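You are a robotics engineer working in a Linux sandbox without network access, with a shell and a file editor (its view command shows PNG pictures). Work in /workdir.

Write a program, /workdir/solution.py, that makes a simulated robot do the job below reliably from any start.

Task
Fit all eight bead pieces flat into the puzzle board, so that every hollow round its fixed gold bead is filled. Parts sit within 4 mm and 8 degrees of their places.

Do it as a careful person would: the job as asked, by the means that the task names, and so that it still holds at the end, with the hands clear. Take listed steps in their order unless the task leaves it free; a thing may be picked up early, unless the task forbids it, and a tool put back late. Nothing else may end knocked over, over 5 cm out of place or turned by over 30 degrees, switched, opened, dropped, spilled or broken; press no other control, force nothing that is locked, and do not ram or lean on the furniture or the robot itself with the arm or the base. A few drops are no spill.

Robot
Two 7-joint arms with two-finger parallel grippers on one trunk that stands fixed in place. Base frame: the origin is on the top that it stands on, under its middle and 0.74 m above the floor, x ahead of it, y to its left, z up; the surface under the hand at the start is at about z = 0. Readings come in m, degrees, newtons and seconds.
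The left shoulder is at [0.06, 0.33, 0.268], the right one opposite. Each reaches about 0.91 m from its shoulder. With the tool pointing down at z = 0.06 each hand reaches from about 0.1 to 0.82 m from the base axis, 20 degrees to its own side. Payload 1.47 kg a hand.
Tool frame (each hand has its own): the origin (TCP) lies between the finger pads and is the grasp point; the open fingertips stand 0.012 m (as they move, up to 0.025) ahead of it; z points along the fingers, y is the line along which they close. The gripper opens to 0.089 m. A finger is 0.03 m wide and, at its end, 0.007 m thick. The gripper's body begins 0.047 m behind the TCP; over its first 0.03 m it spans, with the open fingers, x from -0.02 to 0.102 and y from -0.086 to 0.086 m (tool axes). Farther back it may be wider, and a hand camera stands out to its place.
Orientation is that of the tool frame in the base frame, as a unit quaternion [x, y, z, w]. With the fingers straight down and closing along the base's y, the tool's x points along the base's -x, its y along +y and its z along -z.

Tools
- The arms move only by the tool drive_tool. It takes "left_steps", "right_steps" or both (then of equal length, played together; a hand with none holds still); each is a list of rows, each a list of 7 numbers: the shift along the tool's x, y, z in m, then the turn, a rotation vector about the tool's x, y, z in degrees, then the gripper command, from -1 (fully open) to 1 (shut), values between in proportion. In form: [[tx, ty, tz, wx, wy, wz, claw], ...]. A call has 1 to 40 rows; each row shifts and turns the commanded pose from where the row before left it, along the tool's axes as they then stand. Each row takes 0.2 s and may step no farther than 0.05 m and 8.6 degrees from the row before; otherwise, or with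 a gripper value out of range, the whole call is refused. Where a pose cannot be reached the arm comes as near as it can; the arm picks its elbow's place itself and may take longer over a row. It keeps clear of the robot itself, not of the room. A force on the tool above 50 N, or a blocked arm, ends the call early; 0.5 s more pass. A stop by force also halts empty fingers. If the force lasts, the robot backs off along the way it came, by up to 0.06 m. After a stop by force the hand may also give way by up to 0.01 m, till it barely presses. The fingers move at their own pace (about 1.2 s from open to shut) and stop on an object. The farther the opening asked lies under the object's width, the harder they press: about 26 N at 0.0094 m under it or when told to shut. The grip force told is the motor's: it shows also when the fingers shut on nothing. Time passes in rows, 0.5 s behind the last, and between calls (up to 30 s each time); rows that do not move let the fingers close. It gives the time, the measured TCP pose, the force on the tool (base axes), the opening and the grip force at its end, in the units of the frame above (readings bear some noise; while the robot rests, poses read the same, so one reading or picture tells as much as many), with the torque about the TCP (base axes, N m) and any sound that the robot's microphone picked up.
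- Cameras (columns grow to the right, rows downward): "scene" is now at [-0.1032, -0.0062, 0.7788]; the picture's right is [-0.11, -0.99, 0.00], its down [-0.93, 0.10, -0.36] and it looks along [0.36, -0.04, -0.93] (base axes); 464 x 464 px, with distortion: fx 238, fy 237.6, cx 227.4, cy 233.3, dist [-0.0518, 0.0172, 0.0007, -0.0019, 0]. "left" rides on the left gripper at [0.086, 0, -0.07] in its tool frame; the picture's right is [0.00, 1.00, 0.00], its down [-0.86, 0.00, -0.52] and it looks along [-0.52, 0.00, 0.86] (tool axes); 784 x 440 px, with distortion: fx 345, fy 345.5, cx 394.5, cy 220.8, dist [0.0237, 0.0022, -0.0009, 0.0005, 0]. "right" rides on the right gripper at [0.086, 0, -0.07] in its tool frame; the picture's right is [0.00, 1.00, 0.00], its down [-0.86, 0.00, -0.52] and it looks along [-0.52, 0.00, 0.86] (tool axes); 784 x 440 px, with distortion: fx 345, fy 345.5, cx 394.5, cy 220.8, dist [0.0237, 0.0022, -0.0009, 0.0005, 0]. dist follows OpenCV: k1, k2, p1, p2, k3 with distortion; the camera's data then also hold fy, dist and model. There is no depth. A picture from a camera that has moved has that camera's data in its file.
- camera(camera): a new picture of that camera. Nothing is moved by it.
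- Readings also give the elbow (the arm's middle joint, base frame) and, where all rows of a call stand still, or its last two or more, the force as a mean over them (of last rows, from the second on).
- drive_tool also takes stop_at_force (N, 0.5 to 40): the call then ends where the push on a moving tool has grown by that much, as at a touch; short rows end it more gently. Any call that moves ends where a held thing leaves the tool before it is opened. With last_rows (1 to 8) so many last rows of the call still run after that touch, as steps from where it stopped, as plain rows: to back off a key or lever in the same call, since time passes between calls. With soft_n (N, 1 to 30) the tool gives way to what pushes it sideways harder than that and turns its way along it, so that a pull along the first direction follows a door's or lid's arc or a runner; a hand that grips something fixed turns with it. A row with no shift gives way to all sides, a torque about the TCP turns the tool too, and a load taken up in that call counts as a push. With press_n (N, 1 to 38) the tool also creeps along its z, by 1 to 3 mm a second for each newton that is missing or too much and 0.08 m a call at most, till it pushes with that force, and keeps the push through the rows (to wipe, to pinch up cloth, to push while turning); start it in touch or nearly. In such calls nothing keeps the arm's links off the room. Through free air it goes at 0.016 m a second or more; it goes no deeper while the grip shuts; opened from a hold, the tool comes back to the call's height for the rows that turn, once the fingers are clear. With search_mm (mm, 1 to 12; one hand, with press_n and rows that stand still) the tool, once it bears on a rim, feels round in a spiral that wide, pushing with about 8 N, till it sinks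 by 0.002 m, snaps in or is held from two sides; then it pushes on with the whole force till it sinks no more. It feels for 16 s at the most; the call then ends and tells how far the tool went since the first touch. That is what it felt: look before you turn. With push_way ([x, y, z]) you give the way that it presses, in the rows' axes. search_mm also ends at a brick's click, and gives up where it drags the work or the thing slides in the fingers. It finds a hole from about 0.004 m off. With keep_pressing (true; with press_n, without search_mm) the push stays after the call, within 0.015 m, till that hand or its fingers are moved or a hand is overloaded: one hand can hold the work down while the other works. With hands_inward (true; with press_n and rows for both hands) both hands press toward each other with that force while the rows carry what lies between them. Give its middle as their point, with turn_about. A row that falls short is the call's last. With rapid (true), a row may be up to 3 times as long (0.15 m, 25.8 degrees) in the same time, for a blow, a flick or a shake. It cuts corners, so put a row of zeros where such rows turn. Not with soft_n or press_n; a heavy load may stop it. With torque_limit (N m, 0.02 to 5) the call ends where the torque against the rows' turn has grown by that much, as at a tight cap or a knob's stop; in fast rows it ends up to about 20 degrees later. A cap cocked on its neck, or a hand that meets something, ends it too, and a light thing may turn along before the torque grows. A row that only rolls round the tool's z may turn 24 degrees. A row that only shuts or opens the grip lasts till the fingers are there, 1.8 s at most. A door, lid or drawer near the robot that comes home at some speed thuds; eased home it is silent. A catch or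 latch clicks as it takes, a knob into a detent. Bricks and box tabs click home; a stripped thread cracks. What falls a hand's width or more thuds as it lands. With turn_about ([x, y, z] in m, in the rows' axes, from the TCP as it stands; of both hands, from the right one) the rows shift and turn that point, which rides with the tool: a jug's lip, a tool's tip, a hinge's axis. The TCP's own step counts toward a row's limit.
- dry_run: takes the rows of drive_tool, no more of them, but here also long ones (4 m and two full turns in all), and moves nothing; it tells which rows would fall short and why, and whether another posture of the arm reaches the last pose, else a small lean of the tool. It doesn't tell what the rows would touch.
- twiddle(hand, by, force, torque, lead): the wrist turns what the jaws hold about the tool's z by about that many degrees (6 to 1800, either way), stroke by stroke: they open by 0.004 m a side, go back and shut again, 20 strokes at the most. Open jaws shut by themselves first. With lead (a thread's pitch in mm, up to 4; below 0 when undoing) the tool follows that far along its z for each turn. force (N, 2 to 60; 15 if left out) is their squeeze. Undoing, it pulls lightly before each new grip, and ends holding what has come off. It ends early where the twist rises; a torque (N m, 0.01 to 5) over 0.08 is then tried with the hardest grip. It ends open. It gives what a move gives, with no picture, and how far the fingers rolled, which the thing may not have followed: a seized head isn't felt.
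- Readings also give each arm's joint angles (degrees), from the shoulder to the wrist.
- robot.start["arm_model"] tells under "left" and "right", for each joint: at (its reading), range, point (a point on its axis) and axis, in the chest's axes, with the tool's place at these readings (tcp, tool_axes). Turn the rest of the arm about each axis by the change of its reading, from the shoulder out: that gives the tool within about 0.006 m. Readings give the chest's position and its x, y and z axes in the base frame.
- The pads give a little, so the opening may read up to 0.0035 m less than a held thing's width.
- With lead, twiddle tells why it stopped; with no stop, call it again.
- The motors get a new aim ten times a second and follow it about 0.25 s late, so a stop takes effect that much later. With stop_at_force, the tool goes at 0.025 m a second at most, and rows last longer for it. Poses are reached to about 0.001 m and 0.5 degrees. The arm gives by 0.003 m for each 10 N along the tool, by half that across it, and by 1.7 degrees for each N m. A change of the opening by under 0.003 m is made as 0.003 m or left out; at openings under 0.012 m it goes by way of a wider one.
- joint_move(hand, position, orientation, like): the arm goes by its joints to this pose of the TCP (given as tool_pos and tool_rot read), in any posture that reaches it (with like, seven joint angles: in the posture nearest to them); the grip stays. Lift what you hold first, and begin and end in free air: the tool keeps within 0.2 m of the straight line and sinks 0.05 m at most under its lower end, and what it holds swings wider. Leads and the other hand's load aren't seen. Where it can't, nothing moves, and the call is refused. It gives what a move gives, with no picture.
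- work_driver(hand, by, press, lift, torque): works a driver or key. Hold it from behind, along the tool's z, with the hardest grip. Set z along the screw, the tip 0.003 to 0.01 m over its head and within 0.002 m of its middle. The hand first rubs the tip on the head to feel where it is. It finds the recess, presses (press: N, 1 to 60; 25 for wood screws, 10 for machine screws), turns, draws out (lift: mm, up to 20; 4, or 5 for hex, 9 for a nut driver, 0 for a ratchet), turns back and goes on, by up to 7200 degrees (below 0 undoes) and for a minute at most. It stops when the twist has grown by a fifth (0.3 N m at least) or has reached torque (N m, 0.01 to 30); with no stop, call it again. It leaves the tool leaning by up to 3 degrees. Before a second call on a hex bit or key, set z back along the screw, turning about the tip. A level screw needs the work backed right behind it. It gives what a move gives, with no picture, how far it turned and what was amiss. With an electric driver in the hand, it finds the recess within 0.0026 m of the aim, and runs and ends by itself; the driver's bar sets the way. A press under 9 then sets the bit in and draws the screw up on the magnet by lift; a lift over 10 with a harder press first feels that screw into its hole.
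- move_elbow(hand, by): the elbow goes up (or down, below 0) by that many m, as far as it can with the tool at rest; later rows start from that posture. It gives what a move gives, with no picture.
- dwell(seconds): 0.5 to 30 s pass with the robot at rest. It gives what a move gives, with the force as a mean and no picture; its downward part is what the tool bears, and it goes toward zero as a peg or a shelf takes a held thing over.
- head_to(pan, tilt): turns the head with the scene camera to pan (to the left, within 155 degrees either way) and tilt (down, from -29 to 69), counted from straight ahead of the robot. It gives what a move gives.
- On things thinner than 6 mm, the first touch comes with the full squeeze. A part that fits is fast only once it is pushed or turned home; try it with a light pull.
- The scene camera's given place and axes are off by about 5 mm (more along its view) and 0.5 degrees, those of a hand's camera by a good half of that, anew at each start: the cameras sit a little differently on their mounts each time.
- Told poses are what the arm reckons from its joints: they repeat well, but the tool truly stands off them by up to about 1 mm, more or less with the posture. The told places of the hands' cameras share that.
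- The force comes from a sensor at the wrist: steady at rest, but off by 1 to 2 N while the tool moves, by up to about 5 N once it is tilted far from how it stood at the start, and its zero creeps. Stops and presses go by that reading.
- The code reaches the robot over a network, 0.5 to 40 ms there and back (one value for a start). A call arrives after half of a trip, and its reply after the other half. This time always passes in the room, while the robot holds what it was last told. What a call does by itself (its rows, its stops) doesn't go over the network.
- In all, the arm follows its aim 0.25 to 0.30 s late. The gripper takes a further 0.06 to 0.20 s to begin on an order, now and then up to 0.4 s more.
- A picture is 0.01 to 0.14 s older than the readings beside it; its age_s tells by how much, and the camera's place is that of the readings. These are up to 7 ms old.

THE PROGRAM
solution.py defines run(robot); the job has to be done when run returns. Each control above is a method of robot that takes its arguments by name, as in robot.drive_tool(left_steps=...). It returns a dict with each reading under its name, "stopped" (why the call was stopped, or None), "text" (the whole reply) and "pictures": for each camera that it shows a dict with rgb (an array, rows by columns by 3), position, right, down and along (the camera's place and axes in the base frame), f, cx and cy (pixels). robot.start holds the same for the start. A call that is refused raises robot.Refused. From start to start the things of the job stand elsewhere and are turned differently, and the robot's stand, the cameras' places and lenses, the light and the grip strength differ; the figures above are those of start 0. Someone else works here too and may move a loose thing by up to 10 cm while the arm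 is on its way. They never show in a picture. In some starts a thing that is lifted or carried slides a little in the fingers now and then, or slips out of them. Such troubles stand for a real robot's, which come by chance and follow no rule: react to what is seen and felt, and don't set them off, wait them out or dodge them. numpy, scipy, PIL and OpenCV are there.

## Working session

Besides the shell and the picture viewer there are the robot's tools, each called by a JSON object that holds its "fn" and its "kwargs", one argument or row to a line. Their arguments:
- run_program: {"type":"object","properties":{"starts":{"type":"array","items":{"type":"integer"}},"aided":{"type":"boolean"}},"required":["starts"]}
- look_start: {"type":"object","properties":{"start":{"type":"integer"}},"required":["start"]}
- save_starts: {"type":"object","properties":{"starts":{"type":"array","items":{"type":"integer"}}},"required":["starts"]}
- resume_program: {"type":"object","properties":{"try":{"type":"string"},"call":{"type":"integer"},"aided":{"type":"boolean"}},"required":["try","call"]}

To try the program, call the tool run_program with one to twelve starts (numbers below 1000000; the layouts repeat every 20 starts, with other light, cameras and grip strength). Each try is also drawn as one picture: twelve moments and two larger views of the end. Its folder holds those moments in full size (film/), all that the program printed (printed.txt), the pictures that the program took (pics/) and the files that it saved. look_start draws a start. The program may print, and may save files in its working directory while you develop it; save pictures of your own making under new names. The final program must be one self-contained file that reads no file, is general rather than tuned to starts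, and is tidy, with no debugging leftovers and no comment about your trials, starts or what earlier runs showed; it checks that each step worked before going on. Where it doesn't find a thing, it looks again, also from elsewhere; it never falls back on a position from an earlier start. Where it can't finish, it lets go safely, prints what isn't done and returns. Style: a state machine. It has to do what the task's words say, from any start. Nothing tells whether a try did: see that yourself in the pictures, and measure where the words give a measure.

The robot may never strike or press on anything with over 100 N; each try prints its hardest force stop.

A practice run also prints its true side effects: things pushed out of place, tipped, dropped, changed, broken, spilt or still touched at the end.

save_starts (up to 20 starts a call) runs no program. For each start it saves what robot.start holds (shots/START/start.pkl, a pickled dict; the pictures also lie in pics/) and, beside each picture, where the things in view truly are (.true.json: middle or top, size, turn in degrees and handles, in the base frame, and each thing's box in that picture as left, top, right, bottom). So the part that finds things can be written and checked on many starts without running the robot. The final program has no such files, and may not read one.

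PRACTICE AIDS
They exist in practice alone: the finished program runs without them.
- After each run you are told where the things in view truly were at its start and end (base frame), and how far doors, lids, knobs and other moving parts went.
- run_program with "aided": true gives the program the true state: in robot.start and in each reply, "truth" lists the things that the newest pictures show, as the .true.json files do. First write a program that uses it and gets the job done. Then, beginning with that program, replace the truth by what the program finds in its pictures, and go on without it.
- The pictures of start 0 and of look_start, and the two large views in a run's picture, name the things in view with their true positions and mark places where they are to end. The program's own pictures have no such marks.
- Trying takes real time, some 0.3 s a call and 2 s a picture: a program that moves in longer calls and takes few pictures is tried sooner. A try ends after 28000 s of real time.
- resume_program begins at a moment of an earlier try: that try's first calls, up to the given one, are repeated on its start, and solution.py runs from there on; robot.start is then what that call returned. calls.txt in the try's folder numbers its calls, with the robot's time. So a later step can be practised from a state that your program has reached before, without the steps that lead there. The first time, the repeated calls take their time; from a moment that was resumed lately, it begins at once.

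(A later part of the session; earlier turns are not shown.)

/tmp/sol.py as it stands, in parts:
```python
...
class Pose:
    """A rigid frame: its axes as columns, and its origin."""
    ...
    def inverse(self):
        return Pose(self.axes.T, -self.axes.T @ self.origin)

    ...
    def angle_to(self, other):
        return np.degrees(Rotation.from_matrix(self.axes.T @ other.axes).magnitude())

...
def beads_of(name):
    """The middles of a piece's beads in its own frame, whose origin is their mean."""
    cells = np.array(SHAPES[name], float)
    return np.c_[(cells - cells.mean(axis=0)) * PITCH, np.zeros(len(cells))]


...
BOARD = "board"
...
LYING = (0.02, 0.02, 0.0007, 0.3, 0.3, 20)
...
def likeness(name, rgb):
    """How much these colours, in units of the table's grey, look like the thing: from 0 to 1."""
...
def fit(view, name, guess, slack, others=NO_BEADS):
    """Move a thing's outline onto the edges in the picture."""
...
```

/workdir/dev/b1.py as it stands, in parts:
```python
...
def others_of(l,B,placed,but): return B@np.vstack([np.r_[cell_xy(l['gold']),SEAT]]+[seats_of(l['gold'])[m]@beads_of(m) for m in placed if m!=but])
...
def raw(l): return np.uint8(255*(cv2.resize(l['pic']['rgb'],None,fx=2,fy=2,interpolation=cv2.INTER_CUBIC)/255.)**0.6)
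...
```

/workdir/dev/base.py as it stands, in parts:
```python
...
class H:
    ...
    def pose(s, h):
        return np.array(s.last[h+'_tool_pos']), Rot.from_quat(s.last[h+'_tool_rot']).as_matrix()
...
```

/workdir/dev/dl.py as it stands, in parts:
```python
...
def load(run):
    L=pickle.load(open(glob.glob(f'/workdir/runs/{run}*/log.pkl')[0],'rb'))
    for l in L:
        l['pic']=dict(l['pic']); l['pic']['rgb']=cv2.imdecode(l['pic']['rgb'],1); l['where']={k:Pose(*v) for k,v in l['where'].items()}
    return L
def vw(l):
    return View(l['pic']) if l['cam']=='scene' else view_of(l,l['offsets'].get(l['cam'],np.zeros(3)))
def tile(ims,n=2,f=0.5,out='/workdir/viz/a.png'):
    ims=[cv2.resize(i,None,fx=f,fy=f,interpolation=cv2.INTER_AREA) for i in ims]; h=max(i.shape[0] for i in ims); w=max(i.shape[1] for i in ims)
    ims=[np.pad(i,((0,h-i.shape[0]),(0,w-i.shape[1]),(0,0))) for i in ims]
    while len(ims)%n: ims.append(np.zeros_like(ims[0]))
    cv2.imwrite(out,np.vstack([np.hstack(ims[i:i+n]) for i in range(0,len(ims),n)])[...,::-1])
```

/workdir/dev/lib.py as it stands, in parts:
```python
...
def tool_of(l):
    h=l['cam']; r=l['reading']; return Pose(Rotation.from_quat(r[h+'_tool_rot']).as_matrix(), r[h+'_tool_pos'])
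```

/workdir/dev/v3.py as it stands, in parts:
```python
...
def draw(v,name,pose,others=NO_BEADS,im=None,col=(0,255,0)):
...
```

```bash
cd /workdir; cat dev/p6_rig.py; sed -n 1,250p dev/p7_job.py
```

```text
# ---------------------------------------------------------------- driving the robot

class Rig:
    """The robot's controls in terms of poses, with its latest readings."""

    def __init__(self, robot):
        self.robot = robot
        self.reading = robot.start
        self.opening = {hand: FULL_GAP for hand in HANDS}
        self.parking = {hand: None for hand in HANDS}
        self.bumps = 0

    def tool(self, hand):
        return Pose(Rotation.from_quat(self.reading[hand + "_tool_rot"]).as_matrix(), self.reading[hand + "_tool_pos"])

    def joints(self, hand):
        return np.array(self.reading[hand + "_joint angles"])

    def gap(self, hand):
        return self.reading[hand + "_finger_gap"]

    def holds(self, hand):
        return self.opening[hand] == 0 and self.gap(hand) > RADIUS

    def picture(self, camera):
        return self.robot.camera(camera=camera)["pictures"][camera]

    def rows(self, hand, poses, opening):
        claw = float(np.clip(1 - 2 * opening / FULL_GAP, -1, 1))
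        steps = [a.inverse() @ b for a, b in zip([self.tool(hand)] + poses, poses)]
        return [[*step.origin.tolist(), *Rotation.from_matrix(step.axes).as_rotvec(degrees=True).tolist(), claw]
                for step in steps]

    def reaches(self, hand, poses, opening):
        """Whether the robot itself holds that it can follow these poses."""
        poses = poses if len(poses) <= 40 else poses[:3] + poses[3:-3:2] + poses[-3:]
        try:
            return "fall short" not in self.robot.dry_run(**{hand + "_steps": self.rows(hand, poses, opening)})["text"]
        except self.robot.Refused:
            return False

    def play(self, hand, rows, **options):
        try:
            self.reading = self.robot.drive_tool(**{hand + "_steps": rows}, **options)
        except self.robot.Refused:
            return False
        return not self.reading["stopped"]

    def drive(self, hand, goal, step=0.035, **options):
        """Move the tool to a pose; False if it was stopped on the way or fell short."""
        self.parking[hand] = None
        rows = self.rows(hand, sweep(hand, self.tool(hand), goal, step), self.opening[hand])
        for first in range(0, len(rows), 40):
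            if not self.play(hand, rows[first:first + 40], **options):
                return False
        return np.linalg.norm(self.tool(hand).origin - goal.origin) < 0.004 and self.tool(hand).angle_to(goal) < 2

    def lower(self, hand, goal, step, force):
        """Move the tool gently down to a pose, or till it touches; how far above that pose it ends."""
        self.drive(hand, goal, step=step, stop_at_force=force)
        return self.tool(hand).origin[2] - goal.origin[2]

    def grip(self, hand, opening):
        self.opening[hand] = min(opening, FULL_GAP)
        row = self.rows(hand, [self.tool(hand)], self.opening[hand])[0]
        self.play(hand, [[0.0] * 6 + row[6:]])

    def rise(self, hand, height):
        tool = self.tool(hand)
        return tool.origin[2] > height - 0.003 or self.drive(hand, tool.at_height(height))

    def withdraw(self, hand, opening, height=CLEAR_HEIGHT):
        """Let go and come straight up."""
        self.grip(hand, opening)
        self.rise(hand, height)

    def crowding(self, hand, postures):
        """How tight it gets for an arm that goes by its joints through these postures: 0 with ample room."""
        other_arm = np.vstack(outline(other(hand), self.joints(other(hand)), FULL_GAP))
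        rooms = []
        for start, end in zip([self.joints(hand)] + postures, postures):
            for joints in np.linspace(start, end, 2 + int(np.abs(end - start)[:6].max() / 6) + 4)[1:]:
                parts = outline(hand, joints, self.opening[hand])
                rooms.append(min(*clearances(parts, [other_arm]), (parts[7][:, 2] - parts[7][:, 3]).min() - 0.04))
        return np.sum(np.maximum(1 - np.array(rooms) / ROOMY, 0) ** 3)

    def travel(self, hand, joints):
        """Take an empty hand to a posture, by way of a roomy one where the straight way is tight."""
        self.rise(hand, CLEAR_HEIGHT)
        if self.tool(hand).origin[2] < APPROACH_HEIGHT - 0.01:
            self.drive(hand, backed_off(self.tool(hand)))
        self.parking[hand] = None
        leave, arrive = (np.array([np.clip(q[0], 0, 45), -14, 0, 128, 0, 66, q[6]]) for q in (self.joints(hand), joints))
        ways = [[joints], [arrive, joints], [leave, joints], [leave, arrive, joints]]
        for way in sorted(ways, key=lambda way: 0.1 * len(way) + self.crowding(hand, way)):
            with suppress(self.robot.Refused):
                return all(self.joint_move(hand, stop) for stop in way)
        return False

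    def joint_move(self, hand, joints):
        goal = link_frames(hand, joints)[7]
        self.reading = self.robot.joint_move(hand=hand, position=goal.origin.tolist(), like=joints.tolist(),
                                             orientation=Rotation.from_matrix(goal.axes).as_quat().tolist())
        self.bumps += bool(self.reading["stopped"])
        return np.linalg.norm(self.tool(hand).origin - goal.origin) < 0.01

    def park(self, hand, azimuth=PARKINGS[0]):
        if self.parking[hand] != azimuth:
            roll = float(np.clip(self.joints(hand)[6], -120, 120))
            if self.travel(hand, parked(azimuth, roll)):
                self.parking[hand] = azimuth
        return self.parking[hand] == azimuth

    def park_both(self):
        for hand in sorted(HANDS, key=lambda hand: self.parking[hand] is not None):
            self.park(hand)

    def start(self, errand):
        """Take a hand to where a look or a move begins, with the other arm out of its way."""
        hand, idle = errand.hand, other(errand.hand)
        if errand.opening < self.opening[hand]:
            self.grip(hand, errand.opening)
        if self.parking[idle] != errand.parking and self.tool(hand).apart(Pose(origin=shoulder(idle))) < 0.33:
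            self.park(hand)
        if not (self.park(idle, errand.parking) and self.travel(hand, posture(hand, next(errand.route())))):
            return False
        if errand.opening > self.opening[hand]:
            self.grip(hand, errand.opening)
        return True
# ---------------------------------------------------------------- the job

MOST_TRIES = 20             # spent on one piece, on the board or on one hand's camera
LOOKOUTS = (-55, -20, 12)   # where a hand stands to search the table: azimuths about its shoulder, outward
SWINGS = ((-75, 0, 75), (-50, 0, 50), (0, 50, 100), (0, -50, -100), (45, 90, 135), (-45, -90, -135))


class State(Enum):
    CHOOSE = auto()
    SURVEY = auto()
    CALIBRATE = auto()
    INSPECT = auto()
    LOCATE = auto()
    APPROACH = auto()
    PICK = auto()
    CARRY = auto()
    INSERT = auto()
    CHECK = auto()
    PRESS = auto()
    SET_DOWN = auto()
    RECOVER = auto()
    FINISH = auto()


class Job:
    """The state machine. Each state is a method of the same name that returns the next state."""

    def __init__(self, robot):
        self.rig = Rig(robot)
        self.offsets = {}           # of each hand's camera from its told place, in the tool's axes
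        self.where = {}             # the board and the loose pieces, as last seen
        self.vague = set()          # those of them that were only seen from afar
        self.misses = []            # things, and the spots at which a close look did not find them
        self.gold = None            # the gold bead's hollow
        self.oriented = False       # whether the board's frame is known to have the gold bead there
        self.seats = {}             # in the board's frame
        self.order = list(SHAPES)
        self.seated = set()
        self.board_in_doubt = True
        self.tries = Counter()      # by thing or hand
        self.presses = Counter()    # by piece
        self.worn = Counter()       # how often each look was used, and each move failed
        self.errand = None          # the look or move under way

    def run(self):
        state = State.CHOOSE
        while state is not None:
            state = getattr(self, state.name.lower())()

    # ------------------------------------------------------------ what is known

    @property
    def board(self):
        return self.where.get(BOARD)

    def seat(self, name, spin=0):
        return self.board @ self.seats[name] @ flat(0, 0, 0, spin)

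    def loose(self):
        return [name for name in self.order if name in self.where]

    def missing(self):
        return [name for name in (BOARD, *self.order)
                if name not in self.where and name not in self.seated and self.tries[name] < MOST_TRIES]

    def hands(self):
        return [hand for hand in HANDS if hand in self.offsets or self.tries[hand] < MOST_TRIES]

    def on_board(self, name):
        beads = self.board.inverse() @ self.where[name] @ beads_of(name)
        return np.abs(beads[:, :2]).max(axis=1).min() < BOARD_HALF

    def nearly_seated(self, name):
        seat = self.seat(name)
        pose = aligned(name, self.where[name], seat)
        return np.linalg.norm((pose @ beads_of(name) - seat @ beads_of(name))[:, :2], axis=1).max() < 0.008

    def beads(self, but=None):
        """The middles of all the beads whose places are known, but for those of one piece."""
        poses = {**{name: self.where[name] for name in self.loose()}, **{name: self.seat(name) for name in self.seated}}
        gold = self.board @ np.r_[cell_xy(self.gold), SEAT] if self.gold else NO_BEADS
        return np.vstack([gold] + [pose @ beads_of(name) for name, pose in poses.items() if name != but])

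    def lose(self, name):
        self.misses.append((name, self.where.pop(name)))

    # ------------------------------------------------------------ looking

    def look(self, hand):
        rig, tool = self.rig, self.rig.tool(hand)
        return View(rig.picture(hand), tool.axes @ self.offsets.get(hand, np.zeros(3)), tool, rig.gap(hand), rig.holds(hand))

    def wide_views(self):
        """The table as the head sees it with the arms parked, and then as the hands see it from high up."""
        self.rig.park_both()
        yield View(self.rig.picture("scene"))
        for hand, azimuth in itertools.product(HANDS, LOOKOUTS):
            spot = Pose(origin=shoulder(hand) + turn("z", SIDE[hand] * azimuth) @ (0.38, 0, 0))
            look = cheapest([Look(hand, None, spot, (0,), height=0.28)], self.rig.parking)
            if look and self.rig.start(look):
                yield self.look(hand)

    def see_board(self, view, hiding):
        """Bring the board's pose up to date; False if it does not show, or has moved and hides its gold bead."""
        found = fit(view, BOARD, self.board, LYING, hiding)
        if found.support < (FAINT if self.oriented else LIKELY):
            found = find_board(view, around(self.board, 0.13), LYING, hiding)
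            if found.support < LIKELY:
                return False
        pose = found.pose.levelled().at_height(0)
        if not self.oriented or pose.apart(self.board) > 0.01 or pose.angle_to(self.board) > 10:
            self.gold = self.gold or find_gold(view, pose)
            turns = [pose @ flat(0, 0, 0, 90 * quarters) for quarters in range(4)]
            pose = next((turned for turned in turns if self.gold and find_gold(view, turned) == self.gold), None)
        self.oriented = pose is not None
        if self.oriented:
            self.where[BOARD] = pose
        return self.oriented

    def see_piece(self, view, name):
        """Bring the poses of a loose piece and its neighbours up to date; False if it does not show."""
        former = self.where[name]
        corners = around(former, 0.13)
        for neighbour in self.loose():
            if neighbour != name:
                self.where[neighbour] = find_on_table(view, neighbour, corners) or self.where[neighbour]
        pose = find_piece(view, name, corners, self.beads(but=name))
        if pose is None:
            self.board_in_doubt = self.on_board(name)
            self.lose(name)
            return False
        self.where[name] = aligned(name, pose, former)
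        self.vague.discard(name)
        return True

    def see_hold(self, view):
        """Measure how the piece sits in the fingers; False if it does not show there."""
        move = self.errand
        tool = self.rig.tool(move.hand)
        guess = tool @ move.grasp.tool.inverse()
        found = fit(view, move.name, guess, HELD)
        if found.support < LIKELY:
            found = best_fit(view, move.name, scattered(guess, 0.008, 30, 15), FREE)
        if found.support < LIKELY or not self.rig.holds(move.hand):
            return False
        piece = found.pose if found.pose.tilt > 4 else found.pose.levelled()
        move.grasp = Grasp(piece.inverse() @ tool, self.rig.gap(move.hand), move.grasp.flaw)
        return True

    def see_goal(self, view):
        """Bring the held piece's goal in the board up to date; False if the board does not show."""
        move = self.errand
        held = self.rig.tool(move.hand) @ move.grasp.tool.inverse()
        if not self.see_board(view, np.vstack([self.beads(), held @ beads_of(move.name)])):
            self.board_in_doubt = True
            return False
        move.goal = self.seat(move.name, move.spin)
        return True

    def see_on_board(self, view, name):
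        """Find out whether a piece is in its seat, elsewhere on or near the board, or not there."""
        self.seated.discard(name)
        self.vague.discard(name)
        self.where.pop(name, None)
        if shows_seated(view, name, self.seat(name), self.beads()):
            self.seated.add(name)
        else:
            pose = find_piece(view, name, around(self.board, 0.11), self.beads())
            self.where.update({name: pose} if pose else {})

    # ------------------------------------------------------------ planning

    def effort(self, hand):
        return 0.0 if self.rig.parking[hand] is None else 0.3

    def unworn(self, errands, wear):
        """These errands with a surcharge for earlier uses, in a list."""
        return [replace(errand, cost=errand.cost + wear * self.worn[errand.key]) for errand in errands]

    def plan_look(self, name, spot):
        looks = [Look(hand, name, spot, (roll,), self.effort(hand) + abs(roll) / 300 + 30 * aside, aside)
                 for hand in self.hands() for roll in range(-120, 121, 30) for aside in (0.02, 0.07)]
        return cheapest(self.unworn(looks, 0.7), self.rig.parking)

    def opening_for(self, name, source, grasp):
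        """The widest opening with which the fingers have room to come down round a piece, or None."""
        tool, beads = source @ grasp.tool, self.beads(but=name)
        if tool.axes[2, 2] > -0.6 or abs(tool.axes[2, 1]) > 0.45:
            return None
        return next((grasp.width + play for play in GRIP_PLAYS
                     if held_off(tool, grasp.width, grasp.width + play + 0.002, beads, self.board) < 0.002), None)

    def drop(self, move):
        """How far above its goal the piece will be when the fingers can go no deeper."""
        return release_drop(move.grasp, move.goal, self.beads(but=move.name), self.board)

    def moves(self, name, grasp, source, goals):
        """The moves with one grasp to these goals, each of them a pose with its spin, whose two ends may work."""
        ends = [(hand, goal, spin) for hand in self.hands() for goal, spin in goals
                if all(strains(hand, piece @ grasp.tool, grasp.width).min() < np.inf for piece in (source, goal))]
        opening = self.opening_for(name, source, grasp) if ends else None
        for hand, goal, spin in ends if opening else ():
            cramped, askew = opening < grasp.width + GRIP_PLAYS[0], abs((source @ grasp.tool).axes[2, 1])
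            move = Move(hand, name, grasp, opening, source, goal, grasp.flaw + cramped + 4 * askew, spin)
            drop, worn = self.drop(move), self.worn[move.key]
            if drop < HIGHEST_DROP and worn < 2:
                yield replace(move, cost=move.cost + 250 * drop + 2 * worn + self.effort(hand))

    def plan_transfer(self, name, source, goals, least=np.inf):
        """The cheapest move of a piece to one of these goals that costs less than `least`, or None."""
        best = None
        for grasp in grasps_of(name):
            for move in self.moves(name, grasp, source, goals) if grasp.flaw < least else ():
                cost = rate(move, self.rig.parking) if move.cost < least else np.inf
                if cost < least:
                    best, least = replace(move, cost=cost), cost
        return best

    def plan_move(self, name):
        """A move into the board or, where that is awkward, to a better place on the table; or None."""
        source, beads = self.where[name], self.beads(but=name)
        seats = [(self.seat(name, spin), spin) for spin in symmetries(name)]
        asides = [(spot @ flat(0, 0, 0, yaw), None)
                  for spot in free_spots(beads, self.board, source) for yaw in (0, 90, 180, 270)]
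        if cdist((self.seat(name) @ beads_of(name))[:, :2], beads[:, :2]).min() < 0.016:
            return self.plan_transfer(name, source, asides) if self.on_board(name) else None
        best = self.plan_transfer(name, source, seats)
        least = best.cost if best else np.inf
        for aside in asides:
            onward = self.plan_transfer(name, aside[0], seats, least - DETOUR)
            move = onward and self.plan_transfer(name, source, [aside], 2 * (least - DETOUR - onward.cost))
            if move:
                best, least = move, DETOUR + onward.cost + move.cost / 2
        return best

    def can_finish(self, move):
        """Whether a move can be made with the other arm left where it is."""
        return rate(move, self.rig.parking, np.inf) < np.inf and self.drop(move) < HIGHEST_DROP

    def begin(self, errand, state):
        self.errand = errand
        if errand.hand not in self.offsets:
            return State.CALIBRATE
        self.tries[errand.name] += 1
        return state

    def give_up_move(self, wear):
        self.worn[self.errand.key] += wear
        return State.CHOOSE
```

```bash
cd /workdir; sed -n 250,520p dev/p7_job.py; cat dev/ed.py dev/c1.py dev/dl.py dev/b3.py
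```

```text
    # ------------------------------------------------------------ states

    def choose(self):
        """Decide what to do next. Both hands are empty here."""
        if self.rig.bumps > 2:
            return State.FINISH
        if self.board is None:
            return State.SURVEY if BOARD in self.missing() else State.FINISH
        if self.board_in_doubt:
            look = self.plan_look(BOARD, self.board) if self.tries[BOARD] < MOST_TRIES else None
            return self.begin(look, State.INSPECT) if look else State.FINISH
        if self.missing():
            return State.SURVEY
        for name in sorted(self.loose(), key=lambda name: not self.on_board(name)):
            if self.tries[name] < MOST_TRIES:
                if self.nearly_seated(name) and self.presses[name] < 2:
                    highest = max(self.where[name] @ beads_of(name), key=lambda bead: bead[2])
                    look = self.plan_look(name, Pose(origin=highest))
                    if look:
                        return self.begin(look, State.PRESS)
                move = self.plan_move(name)
                if move:
                    return self.begin(move, State.APPROACH)
                if name in self.vague:
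                    look = self.plan_look(name, self.where[name])
                    if look:
                        return self.begin(look, State.LOCATE)
                    self.lose(name)
                    return State.CHOOSE
        return State.FINISH

    def survey(self):
        """Search the table for all that is missing, from one place after another till it plainly shows."""
        wanted, best = self.missing(), {}
        for view in self.wide_views():
            for name in wanted:
                for score, pose in search(view, name, TABLE, WALL_TOP if name == BOARD else RADIUS, 3):
                    behind_arm = pose.origin[0] < 0.12 and abs(pose.origin[1]) > 0.36
                    doubts = behind_arm + sum(thing == name and pose.apart(spot) < 0.03 for thing, spot in self.misses)
                    best[name] = max(best.get(name, (0.0, None)), (score * 0.6 ** doubts, pose), key=lambda hint: hint[0])
            if all(best[name][0] > (0.5 if name == BOARD else 0.75) for name in wanted):
                break
        for name in wanted:
            score, pose = best[name]
            self.tries[name] += 1 if score > 0.1 else MOST_TRIES // 3
            if score > 0.1:
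                self.where[name] = pose.at_height(0) if name == BOARD else pose
                self.vague.add(name)
        if BOARD in wanted:
            self.oriented, self.board_in_doubt = False, True
        return State.CHOOSE

    def calibrate(self):
        """Find how far a hand's camera sits off its told place, from how a thing seems to move as the wrist rolls."""
        hand = self.errand.hand
        self.tries[hand] += 1
        names = [BOARD] + [name for name in self.loose() if not self.on_board(name)]
        looks = [Look(hand, name, self.where[name], rolls, 0.3 * rank + (name != BOARD))
                 for name in names for rank, rolls in enumerate(SWINGS)]
        look = cheapest(self.unworn(looks, 0.7), self.rig.parking)
        if look is None:
            self.tries[hand] = MOST_TRIES
            return State.CHOOSE
        self.worn[look.key] += 1
        if not self.rig.start(look):
            return State.CHOOSE
        slopes, places, corners = [], [], around(look.spot, 0.13)
        for tool in look.route():
            self.rig.drive(hand, tool)
            view = self.look(hand)
            found = find_board(view, corners, LEVEL) if look.name == BOARD else find_lying(view, look.name, corners)
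            if found.support < LIKELY:
                self.lose(look.name)
                return State.CHOOSE
            slopes.append(np.c_[np.eye(3, 2), -self.rig.tool(hand).axes])
            places.append(found.pose.origin - look.spot.origin)
        slopes, places = np.vstack(slopes), np.concatenate(places)
        solution = np.linalg.lstsq(slopes, places, rcond=None)[0]
        if np.abs(slopes @ solution - places).max() < 0.002 and np.linalg.norm(solution[2:]) < 0.025:
            self.offsets[hand] = solution[2:]
        return State.CHOOSE

    def inspect(self):
        """Look the board over: where it lies, how the pieces go into it and which of them are there."""
        look = self.errand
        self.worn[look.key] += 1
        if not self.rig.start(look):
            return State.CHOOSE
        view = self.look(look.hand)
        if not self.see_board(view, self.beads() if self.oriented else NO_BEADS):
            self.lose(BOARD)
            return State.CHOOSE
        if self.board.apart(look.spot) > 0.03:
            return State.CHOOSE
        if not self.seats:
            self.seats = solve_tiling(set(itertools.product(range(CELLS), repeat=2)) - {self.gold}, list(SHAPES))
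            if not self.seats:
                self.gold, self.oriented = None, False
                return State.CHOOSE
            self.order = best_order(self.seats, np.r_[cell_xy(self.gold), SEAT])
        were_seated = [name for name in self.order if name in self.seated]
        for name in self.order:
            if name not in were_seated and (name not in self.where or self.on_board(name)):
                self.see_on_board(view, name)
        if not any(self.on_board(name) for name in self.loose()):
            for name in were_seated:
                self.see_on_board(view, name)
        self.board_in_doubt = False
        return State.CHOOSE

    def locate(self):
        """Take a close look at a piece for which no move was found from afar."""
        look = self.errand
        self.worn[look.key] += 1
        if self.rig.start(look):
            self.see_piece(self.look(look.hand), look.name)
        return State.CHOOSE

    def approach(self):
        """Go above the piece, and see that it and its neighbours lie so that the move will work."""
        move = self.errand
        if not self.rig.start(move):
            return self.give_up_move(1)
        if not self.see_piece(self.look(move.hand), move.name):
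            return State.CHOOSE
        pose = self.where[move.name]
        if pose.apart(move.source) > 0.03 or pose.angle_to(move.source) > 25:
            return State.CHOOSE
        move.source, move.opening = pose, self.opening_for(move.name, pose, move.grasp)
        if not move.opening or not self.can_finish(move):
            return State.CHOOSE
        if not self.rig.reaches(move.hand, list(move.route()), move.opening):
            return self.give_up_move(2)
        return State.PICK

    def pick(self):
        """Look once more from close by, come down round the piece, grip it and lift it."""
        move, rig, hand = self.errand, self.rig, self.errand.hand
        if not rig.drive(hand, move.lifted(move.source)):
            return self.give_up_move(1)
        slack = LYING if move.source.origin[2] < RADIUS + 0.002 else HELD
        found = fit(self.look(hand), move.name, move.source, slack, self.beads(but=move.name))
        if found.support < LIKELY:
            return self.give_up_move(1)
        move.source = self.where[move.name] = found.pose
        rig.grip(hand, move.opening)
        rig.drive(hand, move.lifted(move.source))
        if rig.lower(hand, move.source @ move.grasp.tool, 0.004, 6) > 0.003:
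            rig.withdraw(hand, move.opening)
            self.board_in_doubt = True
            return self.give_up_move(1)
        rig.grip(hand, 0)
        if abs(rig.gap(hand) - move.grasp.width) > 0.004:
            rig.withdraw(hand, max(move.opening, rig.gap(hand) + RELEASE_PLAY))
            return self.give_up_move(1)
        del self.where[move.name]
        return State.CARRY if rig.drive(hand, move.lifted(move.source), step=0.02) else State.RECOVER

    def carry(self):
        """Bring the piece above its goal, following any sliding in the fingers and any shift of the board."""
        move, rig, hand = self.errand, self.rig, self.errand.hand
        for leg in range(6):
            view = self.look(hand)
            if not self.see_hold(view) or (leg and move.spin is not None and not self.see_goal(view)):
                break
            over, tool = move.lifted(move.goal), rig.tool(hand)
            if leg and over.apart(tool) < 0.003 and over.angle_to(tool) < 5:
                return State.SET_DOWN if move.spin is None else State.INSERT
            if not self.can_finish(replace(move, source=tool @ move.grasp.tool.inverse())) or not rig.drive(hand, over):
                break
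        return State.RECOVER

    def insert(self):
        """Lower the piece to just above its seat, aim once more, lower it till it touches and let go."""
        move, rig, hand = self.errand, self.rig, self.errand.hand
        hover = max(self.drop(move) + 0.006, 0.013)
        if rig.lower(hand, (move.goal @ move.grasp.tool).moved(hover * UP), 0.005, 6) > 0.004:
            return State.RECOVER
        view = self.look(hand)
        if not self.see_hold(view) or not self.see_goal(view):
            return State.RECOVER
        home, drop = move.goal @ move.grasp.tool, self.drop(move)
        if home.apart(rig.tool(hand)) > 0.004 or home.angle_to(rig.tool(hand)) > 8:
            self.tries[move.name] += 1
            risen = rig.rise(hand, move.lifted(move.goal).origin[2])
            return State.CARRY if risen and self.tries[move.name] < MOST_TRIES else State.RECOVER
        rig.drive(hand, home.at_height(rig.tool(hand).origin[2]))
        height = rig.lower(hand, home.moved(-0.003 * UP), 0.001, 3) - 0.003
        if height > max(drop + 0.004, 0.009):
            return State.RECOVER
        rig.withdraw(hand, move.grasp.width + RELEASE_PLAY, 0.085)
        self.where[move.name] = move.goal
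        return State.CHECK

    def check(self):
        """See that the piece went home. After the last one, the whole board is looked over."""
        name, view = self.errand.name, self.look(self.errand.hand)
        if self.see_board(view, self.beads()) and shows_seated(view, name, self.seat(name), self.beads(but=name)):
            self.seated.add(name)
            del self.where[name]
        self.board_in_doubt = name not in self.seated or len(self.seated) == len(SHAPES)
        return State.CHOOSE

    def press(self):
        """Push a piece that hangs just above its seat home, with shut fingers on its highest bead."""
        look, rig = self.errand, self.rig
        self.presses[look.name] += 1
        self.board_in_doubt = True
        if rig.start(look):
            rig.grip(look.hand, 0)
            home = Pose(rig.tool(look.hand).axes, (*look.spot.origin[:2], SEAT + RADIUS + tip_lead(0) - 0.003))
            if rig.drive(look.hand, home.moved((look.spot.origin[2] - SEAT + 0.015) * UP)):
                rig.lower(look.hand, home, 0.001, 8)
            rig.rise(look.hand, CLEAR_HEIGHT)
        return State.CHOOSE

    def set_down(self):
        """Lower the piece till it touches the table and let go."""
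        move, rig, hand = self.errand, self.rig, self.errand.hand
        rig.lower(hand, rig.tool(hand).at_height((move.goal @ move.grasp.tool).origin[2] - 0.003), 0.002, 3)
        self.where[move.name] = (rig.tool(hand) @ move.grasp.tool.inverse()).at_height(RADIUS)
        rig.withdraw(hand, rig.gap(hand) + GRIP_PLAYS[0])
        self.worn = Counter({key: count for key, count in self.worn.items() if key[0] != move.name})
        return State.CHOOSE

    def recover(self):
        """After a move went wrong, put the piece aside if it is still held; otherwise see where it fell."""
        move, rig, hand = self.errand, self.rig, self.errand.hand
        self.board_in_doubt |= rig.tool(hand).apart(self.board) < 0.16
        rig.grip(hand, 0)
        if rig.holds(hand):
            held = rig.tool(hand) @ move.grasp.tool.inverse()
            asides = [replace(move, source=held, goal=Pose(turn("z", yaw) @ held.axes, spot.origin),
                              spin=None, cost=spot.apart(held) + abs(yaw) / 300)
                      for spot in free_spots(self.beads(), self.board, held) for yaw in range(-135, 136, 45)]
            move = self.errand = cheapest(asides, rig.parking, np.inf) or replace(move, goal=move.source, spin=None)
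            over = move.lifted(move.goal).moved(0.02 * UP)
            if rig.rise(hand, over.origin[2]):
                rig.drive(hand, over)
            rig.grip(hand, 0)
            if rig.holds(hand):
                return State.SET_DOWN
        rig.rise(hand, CLEAR_HEIGHT)
        rig.grip(hand, move.opening)
        rig.drive(hand, backed_off(rig.tool(hand)))
        self.board_in_doubt |= rig.tool(hand).apart(self.board) < 0.16
        pose = find_piece(self.look(hand), move.name, around(rig.tool(hand), 0.15), self.beads())
        self.where.update({move.name: pose} if pose else {})
        return State.CHOOSE

    def finish(self):
        """Take the hands clear and tell how it stands."""
        self.rig.park_both()
        left = [name for name in SHAPES if name not in self.seated]
        if left:
            print("Not done: these pieces are not seen seated in the board:", ", ".join(left))
        elif self.board_in_doubt:
            print("All eight pieces were put in, but the board could not be looked over at the end.")
        else:
            print("Done: all eight pieces are seated in the board.")


def run(robot):
    Job(robot).run()
def sub(f,a,b):
    s=open(f).read(); assert s.count(a)==1,(f,s.count(a),a); open(f,'w').write(s.replace(a,b))
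def between(f,a,b,new):
    s=open(f).read(); assert s.count(a)==1,(f,s.count(a),a); i=s.index(a); j=s.index(b,i) if b else len(s); open(f,'w').write(s[:i]+new+s[j:])
from k2 import *
import re
for f in sorted(sum((glob.glob(f'/workdir/runs/{p}_start*/log.pkl') for p in sys.argv[1:]),[])):
    s=int(re.search(r'start(\d+)',f).group(1)); B,P=layout(s%20); L=pickle.load(open(f,'rb')); out=[]; seen=set(); slides=[]
    for k,l in enumerate(L):
        n=l['name']
        if l['tag']=='PICK' and n not in seen:
            seen.add(n); d=Pose(*l['where'][n]).apart(P[n])
            if d>0.003: out.append((n,round(d*1e3)))
        if l['tag'] in('CARRY','INSERT') and L[k-1]['tag'] in('CARRY',) and L[k-1]['name']==n:
            a,b=Pose(*L[k-1]['move'][:2]),Pose(*l['move'][:2]); d=np.linalg.norm(a.inverse()@beads_of(n)-b.inverse()@beads_of(n),axis=1).max()
            if d>0.0025: slides.append((k-1,n,round(d*1e3,1),round(a.angle_to(b),1)))
    Bs=[Pose(*l['where'][BOARD]) for l in L if BOARD in l['where'] and l['gold']]
    print(s,'moved',out,'board %.1f'%(1e3*max(b.apart(B) for b in Bs)),'slides',slides)
from v3 import *
def load(run):
    L=pickle.load(open(glob.glob(f'/workdir/runs/{run}*/log.pkl')[0],'rb'))
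    for l in L:
        l['pic']=dict(l['pic']); l['pic']['rgb']=cv2.imdecode(l['pic']['rgb'],1); l['where']={k:Pose(*v) for k,v in l['where'].items()}
    return L
def vw(l):
    return View(l['pic']) if l['cam']=='scene' else view_of(l,l['offsets'].get(l['cam'],np.zeros(3)))
def tile(ims,n=2,f=0.5,out='/workdir/viz/a.png'):
    ims=[cv2.resize(i,None,fx=f,fy=f,interpolation=cv2.INTER_AREA) for i in ims]; h=max(i.shape[0] for i in ims); w=max(i.shape[1] for i in ims)
    ims=[np.pad(i,((0,h-i.shape[0]),(0,w-i.shape[1]),(0,0))) for i in ims]
    while len(ims)%n: ims.append(np.zeros_like(ims[0]))
    cv2.imwrite(out,np.vstack([np.hstack(ims[i:i+n]) for i in range(0,len(ims),n)])[...,::-1])
from b1 import *
L=load(sys.argv[1]); ims=[]
for k in range(int(sys.argv[2]),int(sys.argv[3])):
    l=L[k]; v=vw(l); T=tool_of(l); n=l['name']; r=l['reading']; h=l['cam']
    if not l['move']: print(k,l['tag']); ims.append(raw(l)[::2,::2]); continue
    g=Pose(*l['move'][:2]); goal=Pose(*l['move'][2:]); guess=T@g.inverse()
    f=fit(v,n,guess,HELD); B=l['where'][BOARD]; fb=fit(v,BOARD,B,LYING,np.vstack([others_of(l,B,l['seated'],None),f.pose@beads_of(n)]))
    print(k,l['tag'],'t %.1f'%r['time_s'],'held',round(f.support,2),np.round((f.pose.origin-guess.origin)*1e3,1),'tilt %.1f/%.1f'%(guess.tilt,f.pose.tilt),'tooltilt %.1f'%T.tilt,'board',round(fb.support,2),np.round((fb.pose.origin-B.origin)*1e3,1),'z %.3f'%T.origin[2],r[h+'_finger_gap'],r[h+'_wrist_force'],'off goal',np.round((f.pose.origin-goal.origin)*1e3,1))
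    ims.append(draw(v,BOARD,fb.pose,im=draw(v,n,f.pose),col=(0,255,255))[::2,::2])
tile(ims,2,0.9)
```

```bash
cd /workdir; ls runs | tail -30; cat runs/014_start202/printed.txt | head -40; cat dev/b1.py dev/v3.py dev/b4.py dev/k2.py dev/lib.py
```

```text
010_start119
011_start108
011_start118
012_start100
012_start102
012_start103
012_start105
012_start107
012_start110
012_start111
012_start112
012_start113
012_start114
013_start100
013_start110
013_start114
014_start200
014_start202
014_start210
014_start212
014_start213
014_start214
015_start201
015_start204
015_start206
015_start209
015_start215
015_start216
015_start217
015_start219
    0s #0 SURVEY missing []
    5s #1 CALIBRATE l board p-90 (0,) [-5.4 -1.8  3.9]
   17s #4 INSPECT l board p-90 (0,) (0.1917 -0.1265 0.0000 y62.9 t0.0) seated 0  
   19s #5 APPROACH l black p-90 w40 f0.0  pi ca in ch ok
   45s #11 APPROACH l blue p-30 w61 f0.5  (0.1685 -0.2909 0.0100 y-122.0 t0.0)
   57s #12 APPROACH l blue p-30 w66 f6.6 RELOC(0.3600 -0.0400 0.0100 y90.0 t0.0) pi ca SET_DOWN
   90s #16 APPROACH l blue p-30 w40 f0.5  pi ca in ch ok
  114s #22 APPROACH l purple p-30 w41 f0.5  pi ca in ch ok
  138s #28 APPROACH l pink p-30 w40 f0.5  (0.5734 -0.1697 0.0100 y21.7 t0.0)
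  144s #29 CALIBRATE r pink p-90 w40 f0.5  [-0.8  1.9 -2.1]
  158s #32 APPROACH r pink p-90 w40 f0.5  pi ca in ch ok
  183s #38 APPROACH l red p-90 w61 f0.5  pi ca in RECOVER None SET_DOWN
  223s #43 INSPECT l board p-90 (30,) (0.1912 -0.1271 0.0000 y63.1 t0.0) seated 4  
  228s #44 APPROACH l red p-90 w61 f0.5  pi ca in ch ok
  251s #50 APPROACH l orange p-90 w20 f0.0  pi ca in ch ok
  277s #56 APPROACH l green p-90 w40 f0.5  pi ca in ch ok
  302s #62 APPROACH l white p-90 w49 f1.0  pi ca in ch ok
  328s #68 INSPECT l board p-90 (-60,) (0.1913 -0.1269 0.0000 y63.1 t0.0) seated 8  
Done: all eight pieces are seated in the board.
  332s #69 FINISH end 338s ext 0.573
from dl import *
@lru_cache
def seats_of(g): return solve_tiling({(x,y) for x in range(6) for y in range(6)}-{g},NAMES)
def others_of(l,B,placed,but): return B@np.vstack([np.r_[cell_xy(l['gold']),SEAT]]+[seats_of(l['gold'])[m]@beads_of(m) for m in placed if m!=but])
def crop(im,v,p,r=130):
    u=np.int32(v.project(p)*2); im=np.pad(im,((r,r),(r,r),(0,0))); return im[u[1]:u[1]+2*r,u[0]:u[0]+2*r]
def raw(l): return np.uint8(255*(cv2.resize(l['pic']['rgb'],None,fx=2,fy=2,interpolation=cv2.INTER_CUBIC)/255.)**0.6)
if __name__=='__main__':
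  ims=[]
  for run,k in (('012_start103',65),('012_start103',66),('012_start111',56),('012_start112',17)):
    L=load(run); l=L[k]; v=vw(l); B=l['where'][BOARD]; placed=l['seated']|{'black'}
    f=fit(v,BOARD,B,LYING,others_of(l,B,placed,None)); B=f.pose.levelled().at_height(0); seat=B@seats_of(l['gold'])['black']; o=others_of(l,B,placed,'black')
    t=fit(v,'black',seat,SEATED,o); F=[fit(v,'black',g,FREE,o) for g in scattered(seat,0.004,15,3,8)]
    print(run,k,l['tag'],'board',round(f.support,2),'there',round(t.support,2),(t.pose.origin-seat.origin)*1e3,[(round(float(x.support),2),round(float(x.pose.origin[2]-SEAT)*1e3,1)) for x in F],colour_shares(v,'black',seat@beads_of('black'),o))
    b=max(F,key=lambda x:x.support)
    ims+=[crop(raw(l),v,seat.origin),crop(draw(v,'black',t.pose,o),v,seat.origin),crop(draw(v,'black',b.pose,o),v,seat.origin)]
  tile(ims,6,1.0)
from lib import *
def draw(v,name,pose,others=NO_BEADS,im=None,col=(0,255,0)):
    if im is None:
        im=np.uint8(np.clip(v.rgb*120,0,255)).copy(); im=cv2.resize(im,None,fx=2,fy=2,interpolation=cv2.INTER_CUBIC)
        c,_=cv2.findContours(cv2.resize(np.uint8(v.clear<0.5),None,fx=2,fy=2,interpolation=0),cv2.RETR_LIST,1); cv2.drawContours(im,c,-1,(255,255,0),1)
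    p,n=silhouette(v,name,pose,others)
    if len(p):
        pl,c=edges(v,name,p,n,0.003); o=(c*ramp(np.abs(pl),0.0009,0.0005)).max(1)/(c.max(1)+0.03)
        for uv,oo in zip(v.project(p),o): cv2.circle(im,tuple(np.int32(uv*2+1)),1,col if oo>0.55 else (255,0,255),-1)
    return im
def view_of(l,off=(0,0,0)):
    T=tool_of(l); return View(l['pic'],T.axes@off,T,l['reading'][l['cam']+'_finger_gap'],l['tag'] in('CARRY','INSERT','lifted','over','near'))
def dyaw(n,a,b):
    per=90 if n==BOARD else 360//len(symmetries(n)); return (a.yaw-b.yaw+per/2)%per-per/2
if __name__=='__main__':
  for run,L in logs():
    print(run)
    for l in L:
        if l['tag'] not in('high','low'): continue
        B,P=truth_of(l); n=l['name']
        if not P: continue
        t=time.time(); v=view_of(l); T=tool_of(l); c=P[n].origin[:2]
        r=search(v,n,c-0.13,c+0.13,RADIUS,2); t1=time.time()-t
        f=fit(v,n,r[0][1],LEVEL); e=T.axes.T@(f.pose.origin-P[n].origin)*1e3
        print(f"  {l['cam'][0]} {n:7s}{l['tag']:5s} score {r[0][0]:.2f}/{r[1][0]:5.2f} err {e[0]:5.1f}{e[1]:5.1f}{e[2]:5.1f} yaw {dyaw(n,f.pose,P[n]):5.1f} sup {f.support:.2f} n {f.points:3d} t {t1:.2f} {time.time()-t:.2f}",end='\n' if l['tag']=='low' else '')
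from b1 import *
R=[];F=[]; rng=np.random.default_rng(0)
for f in sorted(glob.glob('/workdir/runs/01[12]_start*'))[int(sys.argv[1])::2]:
    run=f.split('/')[-1]; L=load(run)
    for k,l in enumerate(L):
        if l['tag'] not in('INSERT','INSPECT','CHECK') or not l['gold']: continue
        v=vw(l); B=l['where'][BOARD]; o=others_of(l,B,l['seated'],None)
        if l['tag']=='INSERT': o=np.vstack([o,tool_of(l)@Pose(*l['move'][:2]).inverse()@beads_of(l['name'])])
        ft=fit(v,BOARD,B,LYING,o); R.append((l['tag'],ft.support,ft.pose.apart(B)*1e3,ft.pose.angle_to(B),run,k))
        a=rng.uniform(0,360); d=rng.uniform(0.012,0.1); W=B.moved(turn('z',a)@(d,0,0),(0,0,rng.choice([0,rng.uniform(-20,20)])))
        fw=fit(v,BOARD,W,LYING,o)
        if fw.pose.apart(B)>0.004:
            F.append((l['tag'],fw.support))
            if fw.support<FAINT and l['tag']!='CHECK':
                g=find_board(v,around(W,0.13),LYING,o); F.append((l['tag']+' refound',g.support))
                if g.support>SURE and g.pose.apart(B)>0.003: print('WRONG',run,k,g.support,g.pose.apart(B))
for t in('INSPECT','CHECK','INSERT'):
    a=np.array([r[1:4] for r in R if r[0]==t]); print(t,len(a),'sup',np.percentile(a[:,0],[0,5,50]),'mm',np.percentile(a[:,1],[50,95,100]),'deg',np.percentile(a[:,2],[50,100]))
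for t in sorted({f[0] for f in F}): print('false guess',t,np.percentile([f[1] for f in F if f[0]==t],[0,10,50,90,97,100]))
print([r for r in R if r[2]>2 or r[1]<0.6])
from lib import *
def layout(s):
    T=[]
    for f in glob.glob(f'/workdir/runs/01[012]_start1{s:02d}/log.pkl'):
        for l in pickle.load(open(f,'rb')):
            B,P=truth_of(l)
            if B and P: return B,P
    f=glob.glob(f'/workdir/shots/{s}/**/*scene.true.json',recursive=True)[0]; return truth_of(dict(truth=json.load(open(f))['things']))
if __name__=='__main__':
  LAY={}
  for s in range(20):
    B,P=layout(s); LAY[s]=(B,P)
    print(s,'board',B.origin[:2],[(n,np.round(p.origin[:2],3).tolist(),round(float(min(p.apart(Pose(origin=shoulder(h))) for h in HANDS)),3),round(float(p.apart(Pose())),3),round(p.origin[2],3)) for n,p in P.items() if min(p.apart(Pose(origin=shoulder(h))) for h in HANDS)<0.25 or p.apart(Pose())<0.17 or p.origin[2]>0.012] if P else None)
"""dev helper: loads the parts into one namespace, and gives truth poses"""
import sys,os,pickle,glob,json,time
sys.path.insert(0,'/workdir/dev')
for part in ('p1_head','p2_kin','p3_puzzle','p4_plan','p5_vision','p6_rig','p7_job'):
    if os.path.exists(f'/workdir/dev/{part}.py'): exec(compile(open(f'/workdir/dev/{part}.py').read(),part,'exec'))
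np.set_printoptions(precision=4, suppress=True, linewidth=170)
from data import logs
NAMES=list(SHAPES)
def pose_of(n,t):
    c=np.array(SHAPES[n],float); off=np.r_[(c.mean(0)-(c.max(0)+c.min(0))/2)*PITCH,0]
    return flat(*t['centre'],t['yaw'])@Pose(origin=off)
def truth_of(l):
    T=l['truth']; P=[t for t in T if t['name'].startswith('bead')]; B=[t for t in T if 'board' in t['name']]
    return (flat(*B[0]['centre'][:2],0,B[0]['yaw']) if B else None), ({n:pose_of(n,t) for n,t in zip(NAMES,P)} if len(P)==8 else None)
def tool_of(l):
    h=l['cam']; r=l['reading']; return Pose(Rotation.from_quat(r[h+'_tool_rot']).as_matrix(), r[h+'_tool_pos'])
```

```bash
cd /workdir/dev; cat > d1.py <<'E'
from b1 import *
L=load('014_start202')
for k in range(38,50): print(k,L[k]['tag'],L[k]['name'])
ims=[]
for k in (41,42):
    l=L[k]; v=vw(l); B=l['where'][BOARD]; o=others_of(l,B,l['seated'],None)
    o=np.vstack([o,tool_of(l)@Pose(*l['move'][:2]).inverse()@beads_of(l['name'])])
    f=fit(v,BOARD,B,LYING,o); print(k,f.support,(f.pose.origin-B.origin)*1e3,f.pose.angle_to(B))
    ims+=[raw(l),draw(v,BOARD,f.pose,o)]
tile(ims,2,0.5)
E
python d1.py
```

```text
38 APPROACH red
39 PICK red
40 CARRY red
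41 CARRY red
42 INSERT red
43 INSPECT board
44 APPROACH red
45 PICK red
46 CARRY red
47 CARRY red
48 INSERT red
49 CHECK red
41 0.5944422719736121 [1.3262 0.5907 0.0041] 0.4014405205467186
42 0.15492866677181197 [ 0.5453 -0.5934  0.3798] 0.13796172326674877
```

View /workdir/viz/a.png

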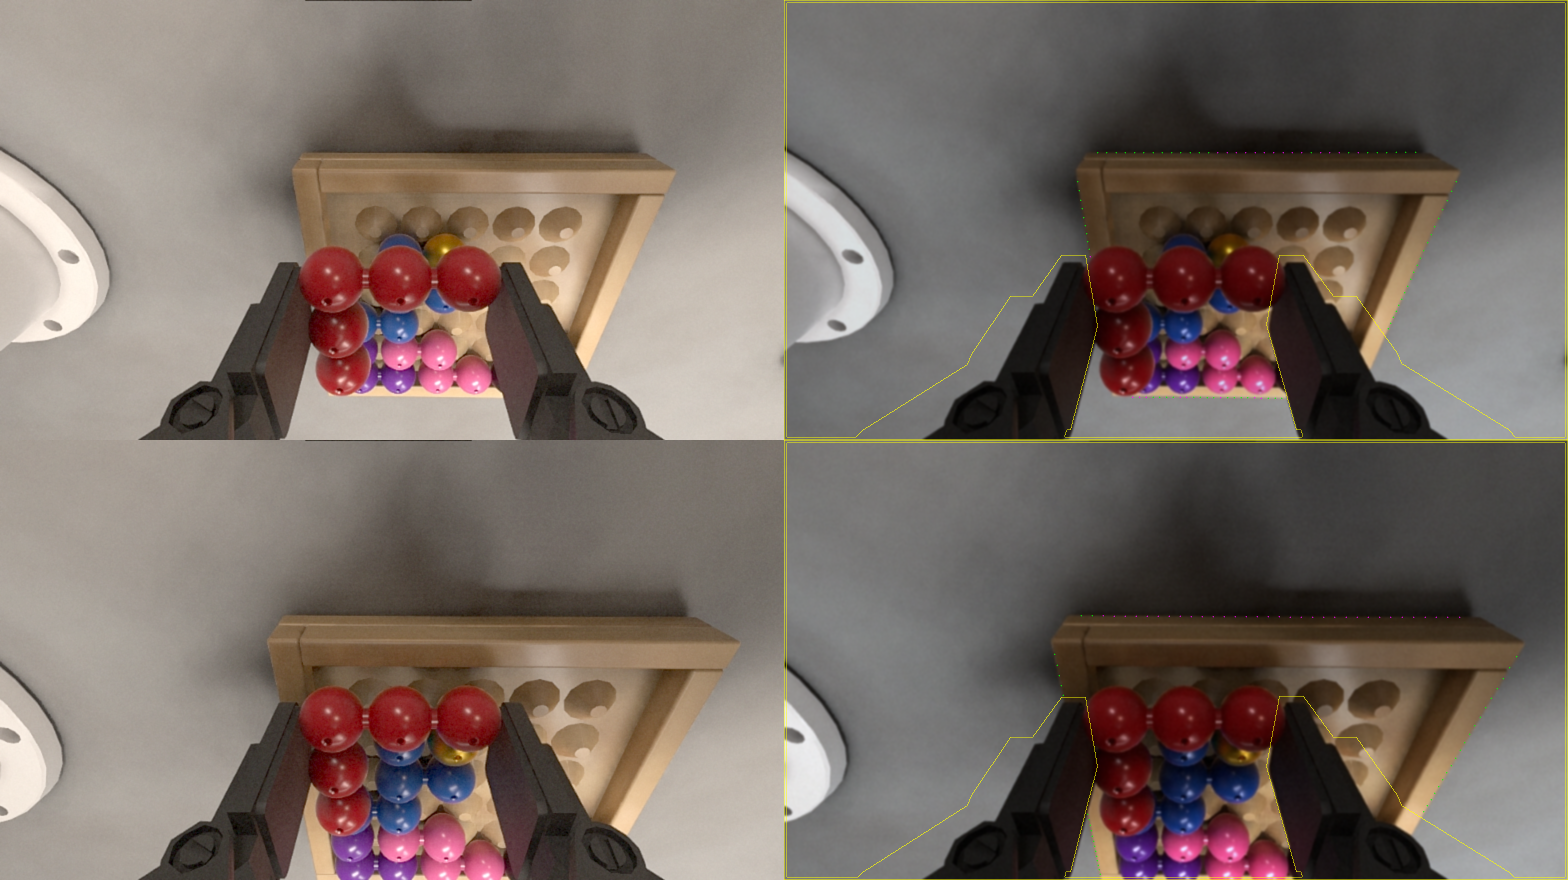

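```bash
cd /workdir/dev; cat > d1.py <<'E'
from b1 import *
L=load('014_start202')
l=L[42]; v=vw(l)
for col in (330,450,600):
    print(col)
    for r in range(164,204,3):
        c=v.rgb[r,col]; h=cv2.cvtColor(c.reshape(1,1,3),cv2.COLOR_RGB2HSV)[0,0]; print('  ',r,np.round(c,2),np.round(h,2),likeness(BOARD,c[None])[0].round(2))
E
python d1.py
```

```text
330
   164 [0.3  0.27 0.24] [27.31  0.2   0.3 ] 0.54
   167 [0.29 0.26 0.22] [33.53  0.24  0.29] 0.78
   170 [0.26 0.23 0.2 ] [30.1   0.23  0.26] 0.75
   173 [0.24 0.2  0.16] [27.43  0.35  0.24] 1.0
   176 [0.5  0.38 0.26] [30.89  0.48  0.5 ] 1.0
   179 [0.59 0.44 0.28] [31.03  0.53  0.59] 1.0
   182 [0.64 0.48 0.3 ] [32.31  0.53  0.64] 1.0
   185 [0.81 0.64 0.46] [30.81  0.43  0.81] 1.0
   188 [0.63 0.47 0.31] [30.5   0.52  0.63] 1.0
   191 [0.65 0.49 0.31] [31.65  0.53  0.65] 1.0
   194 [0.64 0.48 0.29] [32.77  0.54  0.64] 1.0
   197 [0.65 0.49 0.3 ] [32.59  0.54  0.65] 1.0
   200 [0.74 0.58 0.39] [31.49  0.47  0.74] 1.0
   203 [0.67 0.5  0.34] [28.12  0.5   0.67] 1.0
450
   164 [0.24 0.2  0.17] [25.36  0.29  0.24] 1.0
   167 [0.21 0.18 0.15] [24.09  0.27  0.21] 0.91
   170 [0.18 0.16 0.13] [34.12  0.31  0.18] 1.0
   173 [0.15 0.12 0.09] [28.37  0.41  0.15] 1.0
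   176 [0.28 0.21 0.14] [30.02  0.51  0.28] 1.0
   179 [0.42 0.31 0.19] [31.29  0.55  0.42] 1.0
   182 [0.49 0.36 0.21] [32.2   0.58  0.49] 1.0
   185 [0.66 0.51 0.35] [30.98  0.47  0.66] 1.0
   188 [0.59 0.44 0.29] [30.88  0.51  0.59] 1.0
   191 [0.61 0.47 0.31] [32.06  0.5   0.61] 1.0
   194 [0.64 0.49 0.31] [32.97  0.51  0.64] 1.0
   197 [0.63 0.47 0.3 ] [31.67  0.53  0.63] 1.0
   200 [0.77 0.59 0.41] [29.95  0.47  0.77] 1.0
   203 [0.68 0.52 0.38] [27.94  0.45  0.68] 1.0
600
   164 [0.25 0.22 0.19] [34.76  0.26  0.25] 0.93
   167 [0.24 0.21 0.17] [35.    0.27  0.24] 1.0
   170 [0.21 0.18 0.15] [27.14  0.3   0.21] 1.0
   173 [0.19 0.17 0.13] [34.89  0.31  0.19] 1.0
   176 [0.26 0.2  0.13] [30.58  0.49  0.26] 1.0
   179 [0.41 0.3  0.18] [30.3   0.57  0.41] 1.0
   182 [0.41 0.29 0.16] [31.59  0.61  0.41] 1.0
   185 [0.48 0.36 0.24] [29.93  0.51  0.48] 1.0
   188 [0.48 0.36 0.23] [31.14  0.51  0.48] 1.0
   191 [0.48 0.37 0.23] [32.83  0.52  0.48] 1.0
   194 [0.49 0.37 0.23] [31.97  0.54  0.49] 1.0
   197 [0.5  0.38 0.22] [33.12  0.55  0.5 ] 1.0
   200 [0.64 0.47 0.29] [30.43  0.54  0.64] 1.0
   203 [0.84 0.66 0.47] [31.53  0.44  0.84] 1.0
```

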